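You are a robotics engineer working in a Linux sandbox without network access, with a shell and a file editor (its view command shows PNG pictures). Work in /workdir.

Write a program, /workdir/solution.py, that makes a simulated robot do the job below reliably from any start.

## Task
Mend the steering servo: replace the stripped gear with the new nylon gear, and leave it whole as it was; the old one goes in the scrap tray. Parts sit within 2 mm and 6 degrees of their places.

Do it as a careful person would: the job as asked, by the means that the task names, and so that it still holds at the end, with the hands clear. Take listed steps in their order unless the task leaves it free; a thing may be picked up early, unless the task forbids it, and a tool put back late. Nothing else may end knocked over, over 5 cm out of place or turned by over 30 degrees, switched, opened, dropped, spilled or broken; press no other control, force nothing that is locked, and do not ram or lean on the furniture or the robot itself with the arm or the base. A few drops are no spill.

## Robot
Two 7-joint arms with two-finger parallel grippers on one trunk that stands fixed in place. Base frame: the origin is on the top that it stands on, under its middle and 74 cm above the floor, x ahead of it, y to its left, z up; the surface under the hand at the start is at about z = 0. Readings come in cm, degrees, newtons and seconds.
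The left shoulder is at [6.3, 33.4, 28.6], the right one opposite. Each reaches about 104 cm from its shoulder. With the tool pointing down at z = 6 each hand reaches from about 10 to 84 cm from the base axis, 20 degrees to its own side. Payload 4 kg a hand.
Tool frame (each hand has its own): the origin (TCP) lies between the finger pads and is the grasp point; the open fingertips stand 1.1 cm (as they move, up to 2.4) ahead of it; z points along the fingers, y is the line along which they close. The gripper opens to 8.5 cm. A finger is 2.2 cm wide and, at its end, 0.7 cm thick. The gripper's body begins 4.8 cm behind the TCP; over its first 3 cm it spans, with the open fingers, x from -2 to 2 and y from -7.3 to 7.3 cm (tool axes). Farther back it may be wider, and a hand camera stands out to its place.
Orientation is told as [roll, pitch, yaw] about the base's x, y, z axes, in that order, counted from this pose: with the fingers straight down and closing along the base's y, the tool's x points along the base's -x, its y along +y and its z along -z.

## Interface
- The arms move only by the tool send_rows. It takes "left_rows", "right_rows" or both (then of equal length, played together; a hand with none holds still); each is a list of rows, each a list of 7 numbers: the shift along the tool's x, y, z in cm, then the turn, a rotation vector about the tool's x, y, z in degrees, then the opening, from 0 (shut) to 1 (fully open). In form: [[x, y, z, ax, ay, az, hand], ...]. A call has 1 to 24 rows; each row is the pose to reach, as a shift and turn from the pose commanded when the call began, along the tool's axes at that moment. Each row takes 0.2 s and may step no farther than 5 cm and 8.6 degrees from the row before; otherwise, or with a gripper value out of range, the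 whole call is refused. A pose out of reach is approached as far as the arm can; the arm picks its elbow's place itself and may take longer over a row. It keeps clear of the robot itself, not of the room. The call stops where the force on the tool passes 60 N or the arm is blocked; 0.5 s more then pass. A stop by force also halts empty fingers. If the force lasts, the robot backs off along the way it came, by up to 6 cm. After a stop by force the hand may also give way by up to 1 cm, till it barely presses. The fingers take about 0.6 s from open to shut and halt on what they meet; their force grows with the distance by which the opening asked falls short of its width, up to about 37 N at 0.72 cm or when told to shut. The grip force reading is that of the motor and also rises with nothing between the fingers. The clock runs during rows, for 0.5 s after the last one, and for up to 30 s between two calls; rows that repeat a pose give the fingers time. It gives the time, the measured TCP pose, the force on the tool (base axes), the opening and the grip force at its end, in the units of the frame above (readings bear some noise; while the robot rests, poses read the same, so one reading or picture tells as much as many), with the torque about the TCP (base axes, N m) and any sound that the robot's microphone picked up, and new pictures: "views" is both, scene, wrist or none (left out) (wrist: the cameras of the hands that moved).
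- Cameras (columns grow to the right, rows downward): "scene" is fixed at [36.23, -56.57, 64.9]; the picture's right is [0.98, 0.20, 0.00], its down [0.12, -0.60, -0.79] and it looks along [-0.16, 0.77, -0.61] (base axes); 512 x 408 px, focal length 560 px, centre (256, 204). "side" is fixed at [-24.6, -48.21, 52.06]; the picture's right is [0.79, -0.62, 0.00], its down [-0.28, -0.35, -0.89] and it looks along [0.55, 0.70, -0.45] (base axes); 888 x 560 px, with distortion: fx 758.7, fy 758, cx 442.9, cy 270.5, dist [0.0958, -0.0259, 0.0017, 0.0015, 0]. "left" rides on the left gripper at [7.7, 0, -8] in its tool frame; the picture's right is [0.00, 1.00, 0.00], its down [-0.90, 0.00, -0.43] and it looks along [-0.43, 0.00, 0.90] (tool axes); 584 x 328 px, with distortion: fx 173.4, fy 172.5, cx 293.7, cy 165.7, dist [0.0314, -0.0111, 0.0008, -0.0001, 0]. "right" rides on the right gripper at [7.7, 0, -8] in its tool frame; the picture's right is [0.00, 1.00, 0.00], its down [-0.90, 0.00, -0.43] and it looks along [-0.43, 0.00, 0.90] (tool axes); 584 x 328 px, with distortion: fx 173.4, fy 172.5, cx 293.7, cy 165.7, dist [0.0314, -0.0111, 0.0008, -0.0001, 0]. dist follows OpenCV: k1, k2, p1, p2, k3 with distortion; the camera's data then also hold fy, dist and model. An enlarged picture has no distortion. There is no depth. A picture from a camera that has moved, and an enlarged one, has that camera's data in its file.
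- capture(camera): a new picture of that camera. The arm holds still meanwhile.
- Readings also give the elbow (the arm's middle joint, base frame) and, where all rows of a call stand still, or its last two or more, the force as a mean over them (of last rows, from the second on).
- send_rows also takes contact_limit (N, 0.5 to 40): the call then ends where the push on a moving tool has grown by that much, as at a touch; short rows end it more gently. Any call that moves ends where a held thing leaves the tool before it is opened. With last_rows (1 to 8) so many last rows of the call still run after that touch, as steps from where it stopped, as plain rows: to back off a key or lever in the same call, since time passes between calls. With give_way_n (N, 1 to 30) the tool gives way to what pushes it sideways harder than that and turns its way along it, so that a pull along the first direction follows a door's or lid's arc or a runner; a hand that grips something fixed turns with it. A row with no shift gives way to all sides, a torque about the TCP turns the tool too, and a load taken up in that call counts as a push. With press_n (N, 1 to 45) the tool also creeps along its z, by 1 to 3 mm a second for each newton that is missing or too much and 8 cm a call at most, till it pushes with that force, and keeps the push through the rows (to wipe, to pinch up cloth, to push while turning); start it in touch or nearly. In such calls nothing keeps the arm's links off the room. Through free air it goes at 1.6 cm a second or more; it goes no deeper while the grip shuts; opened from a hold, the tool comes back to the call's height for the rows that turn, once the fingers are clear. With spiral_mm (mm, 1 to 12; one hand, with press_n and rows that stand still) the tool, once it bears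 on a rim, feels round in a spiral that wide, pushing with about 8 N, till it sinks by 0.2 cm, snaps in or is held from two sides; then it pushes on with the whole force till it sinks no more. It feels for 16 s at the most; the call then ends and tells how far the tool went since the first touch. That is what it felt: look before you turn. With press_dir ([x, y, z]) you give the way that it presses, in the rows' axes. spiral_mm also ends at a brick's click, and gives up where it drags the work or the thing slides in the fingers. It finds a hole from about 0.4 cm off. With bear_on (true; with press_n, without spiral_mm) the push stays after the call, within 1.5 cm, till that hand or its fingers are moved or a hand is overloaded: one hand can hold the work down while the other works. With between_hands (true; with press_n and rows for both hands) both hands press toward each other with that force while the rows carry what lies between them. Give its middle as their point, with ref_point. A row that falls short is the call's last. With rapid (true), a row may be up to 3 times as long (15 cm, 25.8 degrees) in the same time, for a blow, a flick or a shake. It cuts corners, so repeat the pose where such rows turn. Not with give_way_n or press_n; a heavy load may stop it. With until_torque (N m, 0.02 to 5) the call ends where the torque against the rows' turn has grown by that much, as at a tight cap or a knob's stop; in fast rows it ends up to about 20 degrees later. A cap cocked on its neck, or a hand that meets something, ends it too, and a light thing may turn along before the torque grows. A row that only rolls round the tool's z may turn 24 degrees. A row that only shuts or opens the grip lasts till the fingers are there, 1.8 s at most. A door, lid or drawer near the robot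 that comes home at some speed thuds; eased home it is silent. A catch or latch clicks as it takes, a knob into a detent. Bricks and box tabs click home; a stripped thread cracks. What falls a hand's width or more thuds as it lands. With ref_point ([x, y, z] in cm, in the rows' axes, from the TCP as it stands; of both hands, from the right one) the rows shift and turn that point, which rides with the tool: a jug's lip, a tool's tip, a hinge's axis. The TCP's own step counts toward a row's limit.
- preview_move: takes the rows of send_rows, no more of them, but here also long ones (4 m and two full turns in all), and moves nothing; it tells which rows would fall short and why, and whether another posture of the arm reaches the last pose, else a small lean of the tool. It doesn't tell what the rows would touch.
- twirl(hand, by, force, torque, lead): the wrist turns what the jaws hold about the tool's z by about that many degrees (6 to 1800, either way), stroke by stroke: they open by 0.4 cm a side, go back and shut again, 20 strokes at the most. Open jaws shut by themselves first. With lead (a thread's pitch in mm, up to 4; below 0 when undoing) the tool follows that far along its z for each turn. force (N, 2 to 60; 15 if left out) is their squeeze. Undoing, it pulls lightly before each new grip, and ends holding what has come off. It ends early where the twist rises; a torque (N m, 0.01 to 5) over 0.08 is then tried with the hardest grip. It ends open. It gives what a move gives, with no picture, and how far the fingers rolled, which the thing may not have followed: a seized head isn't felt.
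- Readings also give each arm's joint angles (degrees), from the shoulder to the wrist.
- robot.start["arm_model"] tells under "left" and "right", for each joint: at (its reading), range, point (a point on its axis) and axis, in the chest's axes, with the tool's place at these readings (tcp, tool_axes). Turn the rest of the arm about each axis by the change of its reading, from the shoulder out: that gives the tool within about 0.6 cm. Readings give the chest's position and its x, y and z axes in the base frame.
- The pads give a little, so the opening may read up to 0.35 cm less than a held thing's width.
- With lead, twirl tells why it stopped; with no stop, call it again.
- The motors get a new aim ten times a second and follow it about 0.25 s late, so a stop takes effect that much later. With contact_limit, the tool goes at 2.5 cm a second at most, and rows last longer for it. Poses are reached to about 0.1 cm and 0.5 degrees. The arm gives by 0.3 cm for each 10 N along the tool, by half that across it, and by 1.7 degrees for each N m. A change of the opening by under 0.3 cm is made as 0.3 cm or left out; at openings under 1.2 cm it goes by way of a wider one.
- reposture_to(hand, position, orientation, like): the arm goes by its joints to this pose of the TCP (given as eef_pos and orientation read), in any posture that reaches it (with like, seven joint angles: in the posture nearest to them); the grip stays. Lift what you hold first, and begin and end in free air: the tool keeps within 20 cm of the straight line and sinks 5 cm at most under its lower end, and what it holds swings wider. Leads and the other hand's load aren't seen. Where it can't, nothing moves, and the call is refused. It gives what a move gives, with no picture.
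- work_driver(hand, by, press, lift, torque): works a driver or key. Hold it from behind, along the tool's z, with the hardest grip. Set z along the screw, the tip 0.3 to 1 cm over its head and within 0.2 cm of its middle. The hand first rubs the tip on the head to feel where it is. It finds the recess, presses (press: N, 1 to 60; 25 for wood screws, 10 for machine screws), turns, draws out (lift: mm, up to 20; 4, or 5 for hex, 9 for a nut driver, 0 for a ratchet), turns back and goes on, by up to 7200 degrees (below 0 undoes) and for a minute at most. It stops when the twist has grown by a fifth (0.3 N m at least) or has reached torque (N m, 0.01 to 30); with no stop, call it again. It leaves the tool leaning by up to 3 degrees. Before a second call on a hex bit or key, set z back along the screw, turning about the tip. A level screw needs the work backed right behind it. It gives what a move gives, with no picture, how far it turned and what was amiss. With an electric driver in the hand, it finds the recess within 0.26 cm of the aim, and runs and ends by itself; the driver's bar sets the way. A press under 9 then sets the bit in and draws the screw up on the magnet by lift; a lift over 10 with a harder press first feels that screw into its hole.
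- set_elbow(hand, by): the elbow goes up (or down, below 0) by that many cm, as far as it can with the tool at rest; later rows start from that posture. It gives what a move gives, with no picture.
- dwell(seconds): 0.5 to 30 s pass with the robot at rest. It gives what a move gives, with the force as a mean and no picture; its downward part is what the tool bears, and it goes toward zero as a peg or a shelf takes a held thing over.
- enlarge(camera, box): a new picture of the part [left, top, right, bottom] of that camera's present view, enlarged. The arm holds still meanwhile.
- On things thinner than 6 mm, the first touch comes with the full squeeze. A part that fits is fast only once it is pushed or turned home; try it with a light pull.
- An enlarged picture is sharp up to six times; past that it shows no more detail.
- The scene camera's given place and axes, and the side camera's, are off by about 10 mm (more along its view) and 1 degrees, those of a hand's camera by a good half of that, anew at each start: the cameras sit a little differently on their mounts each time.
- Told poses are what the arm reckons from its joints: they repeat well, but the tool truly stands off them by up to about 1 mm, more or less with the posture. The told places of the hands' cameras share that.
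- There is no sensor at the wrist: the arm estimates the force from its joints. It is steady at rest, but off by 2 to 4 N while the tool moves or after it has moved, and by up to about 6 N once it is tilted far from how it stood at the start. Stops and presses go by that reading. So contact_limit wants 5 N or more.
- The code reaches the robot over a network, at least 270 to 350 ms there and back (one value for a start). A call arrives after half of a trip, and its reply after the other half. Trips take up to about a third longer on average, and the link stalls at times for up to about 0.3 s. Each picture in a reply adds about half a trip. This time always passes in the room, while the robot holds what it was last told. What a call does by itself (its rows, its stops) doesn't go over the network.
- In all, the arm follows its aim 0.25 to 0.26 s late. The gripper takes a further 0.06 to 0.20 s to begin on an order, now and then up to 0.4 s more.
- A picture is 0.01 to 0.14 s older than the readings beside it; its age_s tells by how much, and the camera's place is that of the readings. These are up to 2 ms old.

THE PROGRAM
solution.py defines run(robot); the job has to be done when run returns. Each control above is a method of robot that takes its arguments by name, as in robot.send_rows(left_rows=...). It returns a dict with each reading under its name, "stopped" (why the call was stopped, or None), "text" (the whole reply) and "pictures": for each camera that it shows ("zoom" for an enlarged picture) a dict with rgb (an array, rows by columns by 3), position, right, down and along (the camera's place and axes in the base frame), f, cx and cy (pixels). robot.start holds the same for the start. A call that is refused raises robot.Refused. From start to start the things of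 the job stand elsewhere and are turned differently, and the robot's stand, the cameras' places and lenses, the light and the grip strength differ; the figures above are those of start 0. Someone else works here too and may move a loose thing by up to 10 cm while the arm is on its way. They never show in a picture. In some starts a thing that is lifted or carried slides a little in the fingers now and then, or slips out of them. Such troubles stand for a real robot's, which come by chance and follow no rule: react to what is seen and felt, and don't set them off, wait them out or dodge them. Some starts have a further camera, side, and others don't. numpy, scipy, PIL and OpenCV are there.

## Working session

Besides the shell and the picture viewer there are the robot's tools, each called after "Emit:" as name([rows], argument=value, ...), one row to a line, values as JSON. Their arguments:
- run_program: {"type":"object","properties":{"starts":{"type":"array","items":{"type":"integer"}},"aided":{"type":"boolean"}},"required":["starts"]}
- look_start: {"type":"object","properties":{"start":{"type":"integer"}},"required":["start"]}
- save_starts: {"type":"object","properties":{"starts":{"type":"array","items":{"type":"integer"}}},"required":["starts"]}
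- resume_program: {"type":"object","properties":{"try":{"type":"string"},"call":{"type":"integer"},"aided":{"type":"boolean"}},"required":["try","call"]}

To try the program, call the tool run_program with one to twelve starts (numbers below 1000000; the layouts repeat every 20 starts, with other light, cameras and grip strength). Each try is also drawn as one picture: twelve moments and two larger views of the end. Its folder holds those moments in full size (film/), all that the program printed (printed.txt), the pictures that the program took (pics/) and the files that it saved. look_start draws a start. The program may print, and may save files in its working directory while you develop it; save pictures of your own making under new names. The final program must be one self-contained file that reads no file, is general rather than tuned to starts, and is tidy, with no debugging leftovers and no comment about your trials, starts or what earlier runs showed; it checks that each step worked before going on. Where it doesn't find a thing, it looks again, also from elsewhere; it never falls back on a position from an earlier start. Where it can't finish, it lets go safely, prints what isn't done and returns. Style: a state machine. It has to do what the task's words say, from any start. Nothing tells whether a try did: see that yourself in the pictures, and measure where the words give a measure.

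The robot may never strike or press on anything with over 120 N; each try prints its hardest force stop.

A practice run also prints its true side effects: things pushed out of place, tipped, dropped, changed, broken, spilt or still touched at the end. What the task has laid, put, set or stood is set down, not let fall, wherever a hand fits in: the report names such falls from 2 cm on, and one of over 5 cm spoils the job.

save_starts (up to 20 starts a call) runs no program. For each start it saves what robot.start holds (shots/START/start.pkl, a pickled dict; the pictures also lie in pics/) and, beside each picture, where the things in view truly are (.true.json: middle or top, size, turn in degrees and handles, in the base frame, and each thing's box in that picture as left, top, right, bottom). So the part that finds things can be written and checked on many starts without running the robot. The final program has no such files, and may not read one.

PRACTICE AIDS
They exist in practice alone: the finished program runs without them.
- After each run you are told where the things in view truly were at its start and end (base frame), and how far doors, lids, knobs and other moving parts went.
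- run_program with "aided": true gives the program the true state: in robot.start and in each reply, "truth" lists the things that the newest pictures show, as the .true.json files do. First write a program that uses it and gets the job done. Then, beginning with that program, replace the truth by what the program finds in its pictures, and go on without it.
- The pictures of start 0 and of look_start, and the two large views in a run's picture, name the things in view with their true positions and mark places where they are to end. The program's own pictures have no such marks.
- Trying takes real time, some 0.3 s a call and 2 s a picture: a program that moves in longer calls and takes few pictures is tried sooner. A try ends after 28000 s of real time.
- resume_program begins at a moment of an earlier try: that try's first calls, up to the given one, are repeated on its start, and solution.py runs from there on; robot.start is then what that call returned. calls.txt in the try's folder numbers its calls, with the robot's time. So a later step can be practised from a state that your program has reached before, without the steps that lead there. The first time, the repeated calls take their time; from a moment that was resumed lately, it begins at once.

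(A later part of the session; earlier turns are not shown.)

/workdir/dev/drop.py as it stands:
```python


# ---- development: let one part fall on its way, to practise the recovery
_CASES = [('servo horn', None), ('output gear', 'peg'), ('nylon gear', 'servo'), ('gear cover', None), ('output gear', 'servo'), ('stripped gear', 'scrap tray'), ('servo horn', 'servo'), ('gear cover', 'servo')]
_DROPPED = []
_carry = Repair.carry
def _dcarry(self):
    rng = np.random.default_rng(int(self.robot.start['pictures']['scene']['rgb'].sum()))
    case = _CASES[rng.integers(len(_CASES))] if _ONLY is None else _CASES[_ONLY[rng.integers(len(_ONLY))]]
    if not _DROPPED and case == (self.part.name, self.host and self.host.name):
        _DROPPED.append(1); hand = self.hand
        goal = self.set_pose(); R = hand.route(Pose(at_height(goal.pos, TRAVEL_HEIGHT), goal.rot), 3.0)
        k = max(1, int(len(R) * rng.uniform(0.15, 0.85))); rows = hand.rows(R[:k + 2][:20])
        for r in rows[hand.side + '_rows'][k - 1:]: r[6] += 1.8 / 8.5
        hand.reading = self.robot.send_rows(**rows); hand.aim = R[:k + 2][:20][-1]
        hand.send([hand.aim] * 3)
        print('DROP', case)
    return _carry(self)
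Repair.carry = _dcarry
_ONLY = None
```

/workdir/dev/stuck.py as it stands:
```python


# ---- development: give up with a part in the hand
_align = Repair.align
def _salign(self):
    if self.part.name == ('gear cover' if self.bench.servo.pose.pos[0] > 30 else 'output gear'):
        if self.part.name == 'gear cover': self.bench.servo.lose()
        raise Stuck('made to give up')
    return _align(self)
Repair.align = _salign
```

```bash
cd /workdir && grep -A200 "DROP" runs/043_start101/log.txt | cut -c1-420 | grep -v elbow | head -70
```

```text
DROP ('nylon gear', 'servo')
 268.6 CARRY right nylon gear -> servo
CARRY: the nylon gear left the fingers
 268.6 RECOVER right nylon gear -> servo
      TRUE steering servo [35.1, 23.8, 4.2] -164.0 0; brass gear [36.8, 24.2, 6.0] -164.0 0; nylon gear [24.7, 7.8, 1.9] -70.0 140; output gear [20.5, 13.6, 2.1] 65.0 115; gear cover [26.2, 11.7, 2.4] -160.0 0; blue servo horn [23.0, 22.4, 1.8] -160.0 0; stripped gear [7.2, 8.1, 2.3] -140.0 0; leaflet [44.6, 1.8, 13.3] -137.0 0;
 268.6 SEARCH right nylon gear -> servo
      L050 n=132 share 0.34 [21.33 14.06  3.35] yaw -44.3 tilt 119.2 (3.2s)
      L051 n=62 share 0.68 [24.36  7.34  2.46] yaw 133.1 tilt 140.1 (3.3s)
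      L052 n=1 share 0.45 [24.03  7.11  2.73] yaw 133.2 tilt 140.2 (3.3s)
      L053 n=1 share 0.67 [24.35  7.34  2.43] yaw 133.0 tilt 140.1 (0.2s)
      leaflet [13.99 -0.09]
 289.8 PLAN right nylon gear -> servo
 289.8 SWAP right nylon gear -> servo
   3.1 CALIBRATE left nylon gear -> servo
      L054 n=3 share 0.57 [35.12 24.04  0.6 ] yaw -162.3 tilt 1.3 (0.2s)
      mount [ 0.    0.16 -0.33] [-1.01 -0.77 -0.37] [34.81 23.64  1.1 ] yaw -162.3 tilt 0.0 misfit 0.000
      L055 n=3 share 0.56 [34.82 23.68  1.15] yaw -162.2 tilt 0.4 (0.2s)
      L056 n=3 share 0.62 [34.35 23.88  0.38] yaw -163.0 tilt 1.9 (0.2s)
      mount [ 0.35 -0.1  -0.74] [-0.75 -0.84 -0.44] [35.11 24.06  1.1 ] yaw -162.8 tilt 0.0 misfit 0.032
      L057 n=3 share 0.63 [35.03 23.96  0.96] yaw -162.5 tilt 1.0 (0.2s)
      L058 n=3 share 0.62 [35.07 24.06  0.93] yaw -162.6 tilt 0.2 (0.2s)
      L059 n=3 share 0.61 [35.37 23.9   1.09] yaw -163.4 tilt 2.1 (0.2s)
      mount [ 0.06  0.28 -0.75] [-0.28  0.12  0.1 ] [35.11 23.82  1.1 ] yaw -162.9 tilt 0.0 misfit 0.018
      L060 n=3 share 0.65 [35.08 23.88  1.27] yaw -163.1 tilt 0.5 (0.2s)
      L061 n=3 share 0.61 [35.11 23.8   1.03] yaw -162.7 tilt 1.3 (0.2s)
      L062 n=3 share 0.60 [35.18 23.85  1.21] yaw -163.6 tilt 1.2 (0.2s)
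      L063 n=3 share 0.67 [35.18 23.92  1.  ] yaw -163.6 tilt 0.9 (0.2s)
      mount [-0.08  0.32 -0.73] [-0.16  0.5   0.2 ] [35.13 23.82  1.1 ] yaw -163.1 tilt 0.0 misfit 0.021
      L064 n=3 share 0.66 [35.1  23.88  1.25] yaw -163.0 tilt 0.1 (0.2s)
      L065 n=3 share 0.61 [35.15 23.75  0.97] yaw -162.7 tilt 1.8 (0.2s)
      L066 n=3 share 0.58 [35.17 23.84  1.17] yaw -163.5 tilt 1.0 (0.2s)
      L067 n=3 share 0.66 [35.13 23.89  0.98] yaw -163.5 tilt 0.5 (0.2s)
      L068 n=3 share 0.55 [35.05 23.75  1.37] yaw -163.1 tilt 0.3 (0.3s)
      mount [-0.09  0.32 -0.72] [-0.13  0.5   0.28] [35.13 23.82  1.1 ] yaw -163.2 tilt 0.0 misfit 0.026
 331.5 PLAN left nylon gear -> servo
 331.5 SWAP left nylon gear -> servo
 301.1 SEARCH right nylon gear -> servo
      RAISE [  8.1 -39.7  70.1] y 23.4 -> [  8.1  -39.61  70.12] y 23.4 tool [ 0.02  0.03 -0.02] 0.14 dt 40.9 ['right hand out of reach, approached as far as the arm can: row 1']
      L069 n=62 share 0.66 [24.39  7.38  2.46] yaw 113.2 tilt 140.1 (2.1s)
      L070 n=1 share 0.45 [24.07  7.15  2.78] yaw 112.7 tilt 140.2 (2.2s)
      L071 n=1 share 0.66 [24.38  7.37  2.43] yaw 113.2 tilt 140.1 (0.2s)
      leaflet [13.99 -0.09]
 347.6 PLAN right nylon gear -> servo
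 347.6 SWAP right nylon gear -> servo
 340.5 PLAN left nylon gear -> servo
PLAN: there is no way to move the nylon gear
 340.5 ABANDON left nylon gear -> servo
      TRUE steering servo [35.1, 23.8, 4.2] -164.0 0; brass gear [36.8, 24.2, 6.0] -164.0 0; nylon gear [24.7, 7.8, 1.9] -70.0 140; output gear [20.5, 13.6, 2.1] 65.0 115; gear cover [26.2, 11.7, 2.4] -160.0 0; blue servo horn [23.0, 22.4, 1.8] -160.0 0; stripped gear [7.2, 8.1, 2.3] -140.0 0;
 340.5 WITHDRAW left nylon gear -> servo
 340.5 REPORT left nylon gear -> servo
      TRUE steering servo [35.1, 23.8, 4.2] -164.0 0; brass gear [36.8, 24.2, 6.0] -164.0 0; nylon gear [24.7, 7.8, 1.9] -70.0 140; output gear [20.5, 13.6, 2.1] 65.0 115; gear cover [26.2, 11.7, 2.4] -160.0 0; blue servo horn [23.0, 22.4, 1.8] -160.0 0; stripped gear [7.2, 8.1, 2.3] -140.0 0;
Not done: the nylon gear is not in the servo; the output gear is not in the servo; the gear cover is not in the servo; the servo horn is not in the servo
```

```bash
cd /workdir && grep -B14 -A22 "met something" runs/043_start110/log.txt | cut -c1-300 | grep -v elbow; grep -B10 -A12 "met something" runs/043_start106/log.txt | cut -c1-300 | grep -v elbow
```

```text
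      L080 n=1 share 0.77 [40.51 17.07  1.1 ] yaw -137.2 tilt 0.0 (0.2s)
      L081 n=1 share 0.80 [40.61 17.2   5.14] yaw -137.2 tilt 1.1 (0.1s)
         gear cover in servo: [-0.19  0.    4.08] yaw -0.1 tilt 0.0 
 563.5 PLAN right servo horn -> servo
      grasp [30.57 10.14  3.8 ] yaw -130.0 tilt 0.0 berth [39.26 15.91  7.89] yaw -137.2 tilt 0.0 goal [39.26 15.91 10.59] yaw -137.1 tilt 0.0 lift 0.0 (1.3s)
 563.5 APPROACH right servo horn -> servo
      L082 n=1 share 0.90 [30.74 10.8   1.56] yaw 60.0 tilt 54.9 (1.2s)
 570.3 PLAN right servo horn -> servo
      grasp [32.32 12.04  3.88] yaw 37.8 tilt 35.0 berth [39.26 15.91  7.89] yaw 177.8 tilt 0.0 goal [38.61 16.08 10.77] yaw -14.4 tilt 20.0 lift 0.0 (0.2s)
 570.3 APPROACH right servo horn -> servo
      L083 n=1 share 0.81 [30.71 10.76  1.54] yaw -120.1 tilt 55.2 (1.5s)
      L084 n=1 share 0.84 [30.71 10.79  1.6 ] yaw -120.0 tilt 55.1 (1.5s)
 583.7 GRASP right servo horn -> servo
      send {'contact_limit': 6.0} at [32.28 12.02  4.28] err [0.   0.03 0.41] F [0.  0.1 0.6] w 3.69 ["stopped in row 9 (right hand): the force on the tool changed by as much as was asked; the commanded pose now lies on the row's line, as far along as the tool got"]
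GRASP: the fingers met something on their way to the servo horn
 590.1 RECOVER right servo horn -> servo
      TRUE steering servo [40.4, 17.0, 4.2] -137.0 0; brass gear [41.7, 18.1, 6.0] -137.0 0; nylon gear [40.4, 17.0, 6.3] -107.0 0; output gear [39.2, 15.8, 7.1] -68.0 0; gear cover [40.6, 17.1, 6.5] -137.0 0; blue servo horn [31.0, 11.1, 2.0] -178.0 55; stripped gear [35.9, 0.1, 2.3] -120.0 0; leaf
 596.6 SEARCH right servo horn -> servo
      send  at [32.24 12.02 19.39] err [-0.04  0.01 -0.61] F [-1.7  0.  -1.4] w 3.69 ['right hand out of reach, approached as far as the arm can: row 3 (row 3: joint 6 at its end (1 is at the shoulder); short by 0.6 cm and 0.0 degrees)']
      L085 n=47 share 0.72 [30.75 10.87  1.45] yaw 104.8 tilt 54.9 (1.8s)
      leaflet [14.11 -0.01]
 603.0 PLAN right servo horn -> servo
      grasp [31.73 12.09  4.33] yaw 25.4 tilt 30.4 berth [39.26 15.91  7.89] yaw -137.2 tilt 0.0 goal [40.27 15.07 10.71] yaw 140.3 tilt 26.0 lift 0.0 (0.2s)
 603.0 APPROACH right servo horn -> servo
      L086 n=1 share 0.81 [30.74 10.8   1.52] yaw 105.2 tilt 54.8 (1.5s)
      L087 n=1 share 0.84 [30.74 10.81  1.57] yaw 105.0 tilt 54.8 (1.3s)
 613.5 GRASP right servo horn -> servo
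      send {'contact_limit': 6.0} at [31.82 11.97  4.37] err [ 0.04 -0.07  0.03] F [-1.3  0.5 -0.1] w 3.69 
 625.6 CARRY right servo horn -> servo
      L088 n=1 share 0.66 [40.49 17.02  1.1 ] yaw -137.1 tilt 0.0 (0.2s)
      L089 n=1 share 0.80 [39.27 16.1  12.11] yaw -141.0 tilt 0.3 (0.1s)
         servo horn in hand: [-0.18 -0.06 -3.46] yaw 78.4 tilt 26.1 [ 0.29 26.14 -0.  ]
 636.1 ALIGN right servo horn -> servo
      L090 n=1 share 0.81 [39.28 15.85  9.37] yaw -137.7 tilt 0.2 (0.1s)
         servo horn in hand: [-0.19 -0.09 -3.43] yaw 78.3 tilt 26.1 [ 0.28 26.13 -0.  ]
 640.8 INSERT right servo horn -> servo
      send {'contact_limit': 6.0} at [40.27 15.07 11.07] err [-0.01  0.08  0.61] F [-0.9  0.3  1.5] w 2.57 ["stopped in row 18 (right hand): the force on the tool changed by as much as was asked; the commanded pose now lies on the row's line, as far along as the tool got"]
      L051 n=256 share 0.29 [30.79  8.75  3.13] yaw -99.0 tilt 118.0 (2.5s)
      L052 n=62 share 0.68 [30.19  8.53  2.62] yaw -94.6 tilt 138.4 (3.1s)
      leaflet [16.16  0.01]
 298.1 PLAN right nylon gear -> servo
      grasp [28.54  8.32  3.7 ] yaw -172.7 tilt 49.0 berth [27.98 -1.85  2.06] yaw -101.9 tilt 66.0 goal [28.48 -1.85  3.98] yaw 180.0 tilt 23.4 lift 0.0 (10.2s)
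 298.1 APPROACH right nylon gear -> None
      L053 n=1 share 0.71 [30.19  8.48  2.59] yaw -104.0 tilt 138.9 (2.1s)
      L054 n=1 share 0.77 [30.21  8.48  2.57] yaw -93.9 tilt 138.9 (2.2s)
 324.9 GRASP right nylon gear -> None
      send {'contact_limit': 6.0} at [28.51  8.32  4.46] err [-0.02  0.07  0.78] F [-1.1  1.5 -1.8] w 3.45 ["stopped in row 8 (right hand): the force on the tool changed by as much as was asked; the commanded pose now lies on the row's line, as far along as the tool got"]
GRASP: the fingers met something on their way to the nylon gear
 331.6 RECOVER right nylon gear -> None
      TRUE steering servo [35.4, 12.7, 4.2] 176.0 0; brass gear [37.1, 12.6, 6.0] 176.0 0; nylon gear [29.7, 8.4, 1.9] 126.0 139; gear cover [38.9, 25.2, 2.4] 180.0 0; blue servo horn [33.9, 2.9, 1.8] 170.0 0; leaflet [50.0, -7.8, 13.3] -129.0 0;
 339.1 SEARCH right nylon gear -> None
      L055 n=62 share 0.65 [30.21  8.53  2.63] yaw -74.0 tilt 138.5 (2.7s)
      leaflet [16.16  0.01]
 343.6 PLAN right nylon gear -> servo
      grasp [29.1   7.88  4.1 ] yaw -164.8 tilt 42.9 berth [26.88 -1.22  2.06] yaw 53.4 tilt 66.0 goal [26.35 -0.3   3.68] yaw -60.0 tilt 31.4 lift 0.3 (9.2s)
 343.6 APPROACH right nylon gear -> None
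      L056 n=1 share 0.77 [30.2   8.47  2.52] yaw -73.9 tilt 139.2 (1.3s)
      L057 n=1 share 0.78 [30.21  8.47  2.59] yaw -73.9 tilt 139.0 (0.5s)
 365.9 GRASP right nylon gear -> None
```

```bash
cd /workdir && ls && wc -l src/*.py && cat build.sh && awk 'length>100' src/*.py | head && ls runs | tail -30
```

```text
build.sh
dev
pics
runs
shots
solution.py
src
start0
   17 src/00_head.py
  159 src/10_geometry.py
   94 src/20_shapes.py
  215 src/25_models.py
  383 src/30_vision.py
  215 src/40_hand.py
  409 src/50_bench.py
  559 src/60_machine.py
 2051 total
#!/bin/bash
cd /workdir
python - <<'PY'
import glob
parts = [open(f).read().strip('\n') for f in sorted(glob.glob('src/*.py'))]
open('solution.py', 'w').write('\n\n\n'.join(parts) + '\n')
PY
if [ "$1" = final ]; then :
elif [ "$1" = drop ]; then cat dev/debug.py dev/drop.py >> solution.py; [ -n "$2" ] && echo "_ONLY = [$2]" >> solution.py
elif [ "$1" = stuck ]; then cat dev/debug.py dev/stuck.py >> solution.py
else cat dev/debug.py >> solution.py; fi
python -c "import ast;ast.parse(open('/workdir/solution.py').read())" && wc -l solution.py
040_start140
040_start143
040_start144
040_start145
040_start146
040_start155
041_start115
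041_start123
041_start135
041_start143
041_start146
041_start155
042_start100
042_start109
042_start113
042_start116
042_start117
042_start118
042_start123
042_start147
043_start101
043_start102
043_start104
043_start105
043_start106
043_start108
043_start110
043_start111
043_start118
043_start146
```

```bash
cd /workdir && cat src/00_head.py src/10_geometry.py src/20_shapes.py src/25_models.py
```

```text
"""Mend the steering servo: swap its stripped gear for the nylon one and close it again.

Every thing is found by fitting the edges of its model to pictures from a hand camera.
A state machine then moves one part at a time, and looks after each move to see that
the part is where it should be.  Lengths are in cm, angles in degrees, forces in N.
"""

from copy import copy
from dataclasses import dataclass
from enum import Enum, auto
from itertools import product

import cv2
import numpy as np
from scipy.optimize import least_squares, linprog
from scipy.spatial.transform import Rotation

# ---------------------------------------------------------------------------
# Geometry
# ---------------------------------------------------------------------------

UP = np.array([0.0, 0.0, 1.0])
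POINTING_DOWN = np.diag([-1.0, 1.0, -1.0])


def vec(*values):
    return np.array(values, float)


def norm(v):
    return np.linalg.norm(v, axis=-1)


def unit(v):
    return v / np.maximum(norm(v), 1e-9)[..., None]


def wrap(angle, period=360.0):
    return (angle + period / 2) % period - period / 2


def heading(angle):
    a = np.radians(angle)
    return np.stack([np.cos(a), np.sin(a), 0.0 * a], -1)


def bearing(v):
    return np.degrees(np.arctan2(v[1], v[0]))


def turn(rotation_vector):
    return Rotation.from_rotvec(rotation_vector, degrees=True).as_matrix()


def turn_vector(matrix):
    return Rotation.from_matrix(matrix).as_rotvec(degrees=True)


def least_turn(start, end):
    """The rotation vector that takes one direction to the other."""
    hinge = np.cross(start, end)
    angle = np.degrees(np.arctan2(norm(hinge), start @ end))
    return (unit(hinge) if norm(hinge) > 1e-8 else vec(1, 0, 0)) * angle


def at_height(point, z):
    return vec(point[0], point[1], z)


class Pose:
    """A rigid placement.  Its rotation is a yaw about z followed by a lean."""

    def __init__(self, pos=(0, 0, 0), rot=None):
        self.pos = np.array(pos, float)
        self.rot = np.eye(3) if rot is None else rot

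    @classmethod
    def of(cls, pos, yaw=0.0, lean=(0, 0, 0)):
        return cls(pos, turn(lean) @ turn(yaw * UP))

    def __matmul__(self, other):
        return Pose(self.out(other.pos), self.rot @ other.rot)

    def inverse(self):
        return Pose(-self.pos @ self.rot, self.rot.T)

    def out(self, points):
        return np.asarray(points, float) @ self.rot.T + self.pos

    def into(self, points):
        return (np.asarray(points, float) - self.pos) @ self.rot

    def shifted(self, shift):
        return Pose(self.pos + shift, self.rot)

    def spun(self, angle):
        return Pose(self.pos, self.rot @ turn(angle * UP))

    def swung(self, rotation_vector, pivot):
        rot = turn(rotation_vector)
        return Pose(pivot + rot @ (self.pos - pivot), rot @ self.rot)

    def angle_to(self, other):
        return norm(turn_vector(self.rot.T @ other.rot))

    @property
    def axis(self):
        return self.rot[:, 2]

    @property
    def tilt(self):
        return np.degrees(np.arccos(np.clip(self.axis[2], -1, 1)))

    @property
    def lean(self):
        return least_turn(UP, self.axis)

    @property
    def yaw(self):
        return bearing((turn(-self.lean) @ self.rot)[:, 0])

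    @property
    def upright(self):
        return Pose.of(self.pos, self.yaw)


def differ(pose, other, distance=0.4, angle=4.0):
    return norm(pose.pos - other.pos) > distance or pose.angle_to(other) > angle


def nudged(pose, change):
    return Pose(pose.pos + change[:3], turn(change[3:]) @ pose.rot)


class Block:
    """An upright box, or with one half width a cylinder, in some frame."""

    def __init__(self, half, low, high, centre=(0, 0)):
        self.round = np.isscalar(half)
        self.half = vec(*np.broadcast_to(half, 2), (high - low) / 2)
        self.centre = vec(*centre, (high + low) / 2)

    def shifted(self, shift):
        block = Block(self.half[0] if self.round else self.half[:2], -self.half[2], self.half[2])
        block.centre = self.centre + shift
        return block

    def corners(self):
        """Points along the rims of the bottom and of the top."""
        rim = heading(np.arange(0, 360, 15 if self.round else 45))
        rim = rim if self.round else np.round(rim)
        return self.centre + self.half * np.vstack([rim - UP, rim + UP])

    def distance(self, points):
        q = np.abs(points - self.centre)
        if self.round:
            q = np.stack([norm(q[..., :2]), q[..., 2]], -1) - self.half[1:]
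        else:
            q = q - self.half
        return norm(np.maximum(q, 0)) + np.minimum(q.max(-1), 0)

    def hides(self, points, eye):
        """Which of the lines from the points to the eye pass through the block."""
        start, way = points - self.centre, eye - points
        way = np.where(np.abs(way) < 1e-9, 1e-9, way)
        a, b = (-self.half - start) / way, (self.half - start) / way
        enter = np.maximum(np.minimum(a, b).max(-1), 0)
        leave = np.minimum(np.maximum(a, b).min(-1), 1)
        hit = enter < leave
        if self.round:
            s, w = start[:, :2], way[:, :2]
            nearest = np.minimum(np.maximum(-(s * w).sum(-1) / (w * w).sum(-1), enter), leave)
            hit &= norm(s + nearest[:, None] * w) < self.half[0]
        return hit


class Shape:
    """The edges of a part as sample points, and the blocks that make up its body.

    A sample has a point, a direction, the normals of the two faces that meet there,
    a radius if the edge is rounded and shows only as a silhouette, and the least
    cosine between a face's normal and the line of sight at which it shows.
    """

    def __init__(self, *blocks):
        self.blocks = list(blocks)
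        self.samples = np.zeros((0, 14))

    def plus(self, other=None, shift=(0, 0, 0)):
        """A copy, to which another shape may be joined."""
        other = other or Shape()
        shape = Shape(*self.blocks, *(block.shifted(shift) for block in other.blocks))
        shape.samples = np.vstack([self.samples, other.samples + np.pad(shift, (0, 11))])
        return shape

    def edge(self, points, direction, face_a, face_b, radius=0.0, least=0.02):
        columns = np.broadcast_arrays(points, direction, face_a, face_b)
        rows = np.hstack([*columns, np.full((len(points), 2), (radius, least))])
        self.samples = np.vstack([self.samples, rows])
        return self

    def ring(self, radius, z, centre=(0, 0), facing=1, count=48):
        out = heading((np.arange(count) + 0.5) * 360 / count)
        return self.edge(vec(*centre, z) + radius * out, np.cross(UP, out), facing * UP, out)

    def line(self, start, end, face_a, face_b, radius=0.0, step=0.25):
        start, end = vec(*start), vec(*end)
        count = max(1, int(norm(end - start) / step + 0.5))
        share = (np.arange(count) + 0.5) / count
        return self.edge(start + share[:, None] * (end - start), unit(end - start),
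                         face_a, face_b, radius)

    def rod(self, radius, low, high, centre=(0, 0), step=0.1):
        for side in (1, -1):
            ends = [(*centre, low), (*centre, high)][::side]
            self.line(*ends, np.zeros(3), np.zeros(3), radius, step)
        return self

    def teeth(self, count, root, tip, z, facing=1, widths=(0.25, 0.25), phase=0.0, centre=(0, 0)):
        """The outline of a toothed face; from behind, only the tips of the teeth show."""
        land, gap = widths[0] / 2, widths[1] / 2
        share = vec(gap - 0.5, -land, land, 0.5 - gap, 0.5 + gap)
        angles = (np.arange(count)[:, None] + share) * 360 / count + phase
        corners = heading(angles) * vec(root, tip, tip, root, root)[:, None] + vec(*centre, z)
        for k in range(4):
            along = unit(corners[:, k + 1] - corners[:, k])
            flank, least = (np.cross(along, UP), 0.02) if k == 1 else (facing * UP, 0.25)
            self.edge(corners[:, k:k + 2].mean(1), along, facing * UP, flank, 0.0, least)
        return self

    def ridges(self, count, radius, low, high):
        """The stripes that a ring of teeth shows from the side."""
        out = heading(np.arange(count) * 360 / count)
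        for z in np.linspace(low, high, 4)[1:-1]:
            self.edge(radius * out + z * UP, UP, out, out, 0.0, 0.8)
        return self

    def box(self, half, low, high, radius, centre=(0, 0), step=0.25, foot=True):
        """A box whose top and upright edges are rounded."""
        middle = vec(*centre, 0)
        reach = vec(*half, 0) - radius * vec(1, 1, 0)
        for angle in range(0, 360, 90):
            out, along = heading(angle), heading(angle + 90.0)
            start, end = middle + reach * (out - along), middle + reach * (out + along)
            top, rim = (high - radius) * UP, low * UP + radius * out
            self.line(start + top, end + top, UP, out, radius, step)
            if foot:
                self.line(start + rim, end + rim, -UP, out, 0.0, step)
                self.line(end + low * UP, end + top, out, along, radius, step)
        return self

    def seen(self, pose, view, cover=()):
        """The visible samples: their points and directions in the part's frame."""
        point, direction, face_a, face_b = (self.samples[:, k:k + 3] for k in (0, 3, 6, 9))
        radius, least = self.samples[:, 12:].T
        eye = pose.into(view.pose.pos)
        ray = unit(eye - point)
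        front_a, front_b = (ray * face_a).sum(1) > least, (ray * face_b).sum(1) > least
        rod = norm(face_a) == 0
        shows = np.where(radius > 0, (front_a != front_b) | rod, front_a | front_b)
        across = unit(np.cross(direction, ray))
        side = np.where((across * (face_a + face_b)).sum(1) < 0, -1.0, 1.0)
        point = point + (radius * side)[:, None] * across
        point, direction, ray = point[shows], direction[shows], ray[shows]
        keep = view.clear(pose.out(point), cover)
        for block in self.blocks:
            keep &= ~block.hides(point + 0.06 * ray, eye)
        return point[keep], direction[keep]




# ---------------------------------------------------------------------------
# The things of the job.  Each model has its origin at its foot, with z up.
# ---------------------------------------------------------------------------

BOARD_TOP = 1.1
BOARD_HALF = vec(22.0, 9.5)
BOARD_COLOUR = (99, 130, 158)
PIN_SPACING = 1.7
DECK = 4.4
BRASS_GEAR = vec(-PIN_SPACING, 0, DECK + 0.2)
PEG_SHOULDER = 0.5
PEG_ENTRY = 1.0
TRAY_FLOOR = 0.4
TRAY_RIM = vec(4.11, 3.36, 0)
TIPPED = 8.0                # a part that leans more than this is not upright


@dataclass
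class Model:
    plain: Shape        # the edges that look the same however a round thing is spun
    outline: Shape      # these and smooth stand-ins for the teeth, for the coarse search
    detail: Shape       # all edges
    colour: tuple
    period: float = 360.0       # the spin after which it looks the same
    tilts: tuple = (0,)         # the tilts at which it can be set down

    def __post_init__(self):
        self.blocks = self.plain.blocks
        self.corners = np.vstack([block.corners() for block in self.blocks])
        self.core = np.vstack([(3 * block.corners() + block.centre) / 4 for block in self.blocks])
        self.hull = np.vstack([self.corners, self.detail.samples[:, :3]])
        self.radius = norm(self.corners[:, :2]).max()
        self.height = self.corners[:, 2].max()
        self.middle = self.height / 2 * UP
        self.round = self.period < 90
        self.grain = max(0.09, 0.04 * self.radius)      # of the coarse search

    def bottom(self, pose):
        return pose.out(self.hull)[:, 2].min()

    def lying(self, rot, place):
        """The pose in which the thing, so turned, lies with its middle over the place."""
        pose = Pose(place - rot @ self.middle, rot)
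        return pose.shifted((place[2] - self.bottom(pose)) * UP)

    def lookalikes(self, pose, eye):
        """Poses that could be taken for this one: end for end, turned over or leaning back."""
        waist = pose.out(max(self.blocks, key=lambda block: block.half[0]).centre)
        axes = [pose.axis] if self.period == 360 else []
        if 180 in self.tilts and (self.round or pose.tilt > TIPPED):
            axes += [pose.rot[:, 0], unit(eye - waist) if self.round else pose.rot[:, 1]]
        return [pose.swung(180 * axis, waist) for axis in axes]

    def footprint(self, pose):
        """An upright frame under the thing's middle, and how far it extends along its axes."""
        foot = at_height(pose.out(self.middle), self.bottom(pose))
        frame = Pose.of(foot, bearing(pose.rot[:, 0]))
        return frame, np.abs(frame.into(pose.out(self.corners))[:, :2]).max(0)


@dataclass
class Grip:
    height: float       # the place on the thing's axis
    width: float
    depth: float        # how far the fingertips reach past that place
    spin: float = 0.0   # of the line along which the fingers close, from the thing's y
    floor: float = 0.2  # how far the fingertips stay above the thing's lowest point


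@dataclass
class Handling:
    seat: np.ndarray    # its foot's place in the servo
    entry: float        # how far above that it comes free
    grip: Grip
    spare: Grip = None  # for when it lies so that the usual grip is not to be had
    pitch: float = 360.0    # it fits its seat at spins this far apart
    alike: float = 360.0    # and is as it was at spins this far apart
    snaps: bool = False


def wheel(shape, low, high, centre=(0, 0), phase=0.0):
    for z, facing in ((high, 1), (low, -1)):
        shape.teeth(36, 1.15, 1.258, z, facing, (0.27, 0.18), phase, centre)
    return shape


def pinion(shape, z, centre=(0, 0), phase=0.0):
    return shape.teeth(12, 0.388, 0.494, z, 1, (0.28, 0.23), phase, centre)


def gear_model(colour):
    low, high, top = 0.467, 0.943, 1.6
    plain = Shape(Block(0.33, 0.02, low), Block(1.14, low, high), Block(0.4, high, top))
    plain.ridges(72, 1.25, low, high).ring(0.165, top, count=20)
    plain.ring(0.35, 0, facing=-1, count=20).ring(0.165, 0, facing=-1, count=20)
    outline = plain.plus().ring(1.2, high).ring(1.22, low, facing=-1).ring(0.44, top, count=20)
    detail = pinion(wheel(plain.plus(), low, high), top, phase=-2.5)
    return Model(plain, outline, detail, colour, 30.0, (0, 34, 66, 138, 180))


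def output_gear_model():
    low, high, collar, top = 1.03, 1.53, 2.32, 3.25
    plain = Shape(Block(0.33, 0.02, top - 0.02), Block(1.14, low, high), Block(0.45, high, collar))
    plain.ridges(72, 1.25, low, high)
    plain.rod(0.35, 0.1, 0.9).rod(0.467, 1.65, 2.25).rod(0.379, 2.5, 3.1)
    plain.ring(0.35, 0, facing=-1, count=24).ring(0.17, 0, facing=-1, count=16)
    plain.ring(0.379, top - 0.097, count=24).ring(0.292, top, count=20)
    outline = plain.plus().ring(1.2, high).ring(1.22, low, facing=-1)
    detail = wheel(plain.plus(), low, high)
    return Model(plain, outline, detail, (170, 165, 160), 10.0, (0, 57, 115, 180))


def horn_model():
    low, top = 0.835, 1.25
    plain = Shape(Block(0.6, 0.02, low), Block(1.27, low, top))
    plain.ring(1.293, top).ring(1.293, low, facing=-1)
    plain.ring(0.64, 0, facing=-1, count=24).ring(0.39, 0, facing=-1, count=20)
    detail = plain.plus()
    for angle in range(0, 360, 45):
        detail.ring(0.115, top, 0.954 * heading(angle)[:2], count=8)
    return Model(plain, plain, detail, (48, 81, 148), 45.0, (0, 50, 78, 180))


def cover_model():
    ceiling, top, hollow, hole = 2.2, 2.47, vec(3.75, 1.495, 0), (1.9, 0)
    shell = Shape(Block((3.92, 1.66), ceiling + 0.04, top - 0.06))
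    shell.box((4.01, 1.752), 0.07, top, 0.16).ring(0.52, top, hole, count=24)
    solid = Shape(Block((3.92, 1.66), 0.02, top - 0.06))
    solid.samples = shell.samples
    shell.ring(0.52, ceiling, hole, facing=-1, count=24)
    for angle in range(0, 360, 90):
        out, along = heading(angle), heading(angle + 90.0)
        wall = np.abs(0.07 * out + (hollow + 0.17) * along)
        shell.blocks.append(Block(wall[:2], 0.02, top - 0.06, ((hollow + 0.1) * out)[:2]))
        for level in (0 * UP, ceiling * UP):
            shell.line(hollow * (out - along) + level, hollow * (out + along) + level, -UP, -UP)
    return Model(solid, shell, shell, (168, 55, 52), 360.0, (0, 90, 180))


def servo_model():
    plate, clamp, brass = 1.0, 2.145, BRASS_GEAR[:2]
    plain = Shape(Block((5.7, 3.5), 0, plate - 0.05), Block((3.95, 1.7), 0, 4.1, (-0.2, 0)),
                  Block((3.7, 1.5), 0, DECK, (-0.2, 0)), Block(1.14, DECK, 4.72, brass),
                  Block(0.42, DECK, 5.3, brass), Block((3.15, 2.6), 0, clamp - 0.05))
    plain.box((5.8, 3.6), 0, plate, 0.15, foot=False)
    for side in (1, -1):
        plain.box((3.215, 0.43), plate, clamp, 0.05, (0, 2.215 * side), foot=False)
        plain.line((1.71 + 0.59 * side, -3.5, plate), (1.71, -2.7, plate), UP, UP, step=0.12)
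        for end in (1, -1):
            plain.ring(0.31, 2.28, (2.4 * end, 2.2 * side), count=12)
    outline = plain.plus().ring(1.2, 4.736, brass)
    teeth = pinion(wheel(Shape(), DECK, 4.736, brass, 3.8), 5.325, brass, 11.4)
    teeth.teeth(9, 0.222, 0.32, 4.83, 1, (0.28, 0.23), 14.9, (-3.268, 0))
    teeth.samples = teeth.samples[::3]
    return Model(plain, outline, plain.plus(teeth), (70, 70, 70))


def peg_model():
    shape = Shape(Block(0.98, 0, PEG_SHOULDER - 0.02), Block(0.13, 0, PEG_SHOULDER + PEG_ENTRY))
    shape.ring(1.02, PEG_SHOULDER).ring(1.05, 0, facing=-1).rod(0.145, 0.7, 1.3)
    return Model(shape, shape, shape, (202, 164, 116), 0.0)


def tray_model():
    top = 2.6
    shape = Shape(Block((3.7, 2.95), 0.1, TRAY_FLOOR - 0.05))
    for angle in range(0, 360, 90):
        out, along = heading(angle), heading(angle + 90.0)
        middle, reach = TRAY_RIM * out, (TRAY_RIM - 0.5) * along
        wall = np.abs(0.12 * out + (TRAY_RIM - 0.15) * along)
        shape.blocks.append(Block(wall[:2], 1.2, top - 0.1, middle[:2]))
        for inset, z, face, radius in ((0.0, top - 0.16, UP, 0.16), (0.19, 0.2, -UP, 0.2)):
            centre = middle - inset * out + z * UP
            shape.line(centre - reach, centre + reach, face, out - 0.13 * UP, radius)
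    return Model(shape, shape, shape, (236, 200, 53), 180.0)


class Thing:
    """Something on the bench, with what it sits on and where; without a place it is lost."""

    def __init__(self, name, model, handling=None):
        self.name, self.model, self.handling = name, model, handling
        self.home = handling and Pose(handling.seat)
        self.host = self.place = self.last_seen = None

    @property
    def pose(self):
        if self.host is None or self.place is None:
            return self.place
        return self.host.pose and self.host.pose @ self.place

    @property
    def middle(self):
        return self.pose.out(self.model.middle)

    def clear_opening(self, width):
        """The opening at which fingers that grip the thing at that width are clear of it."""
        return min(max(width, self.handling.grip.width) + JAW_PLAY, FULL_OPENING)

    def steadied(self, pose):
        """The pose, spun back toward the last one as far as that makes no odds to its look."""
        spin = (self.pose.inverse() @ pose).yaw if self.pose else 0.0
        if self.model.period == 180:
            return pose.spun(wrap(spin, 180) - spin)
        return pose.spun(-spin) if self.model.round and pose.tilt > 45 else pose

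    def lose(self):
        self.last_seen = self.middle if self.pose else self.last_seen
        self.host = self.place = None

    def put(self, pose, host=None):
        self.host = host
        self.place = host.pose.inverse() @ pose if host else pose
```

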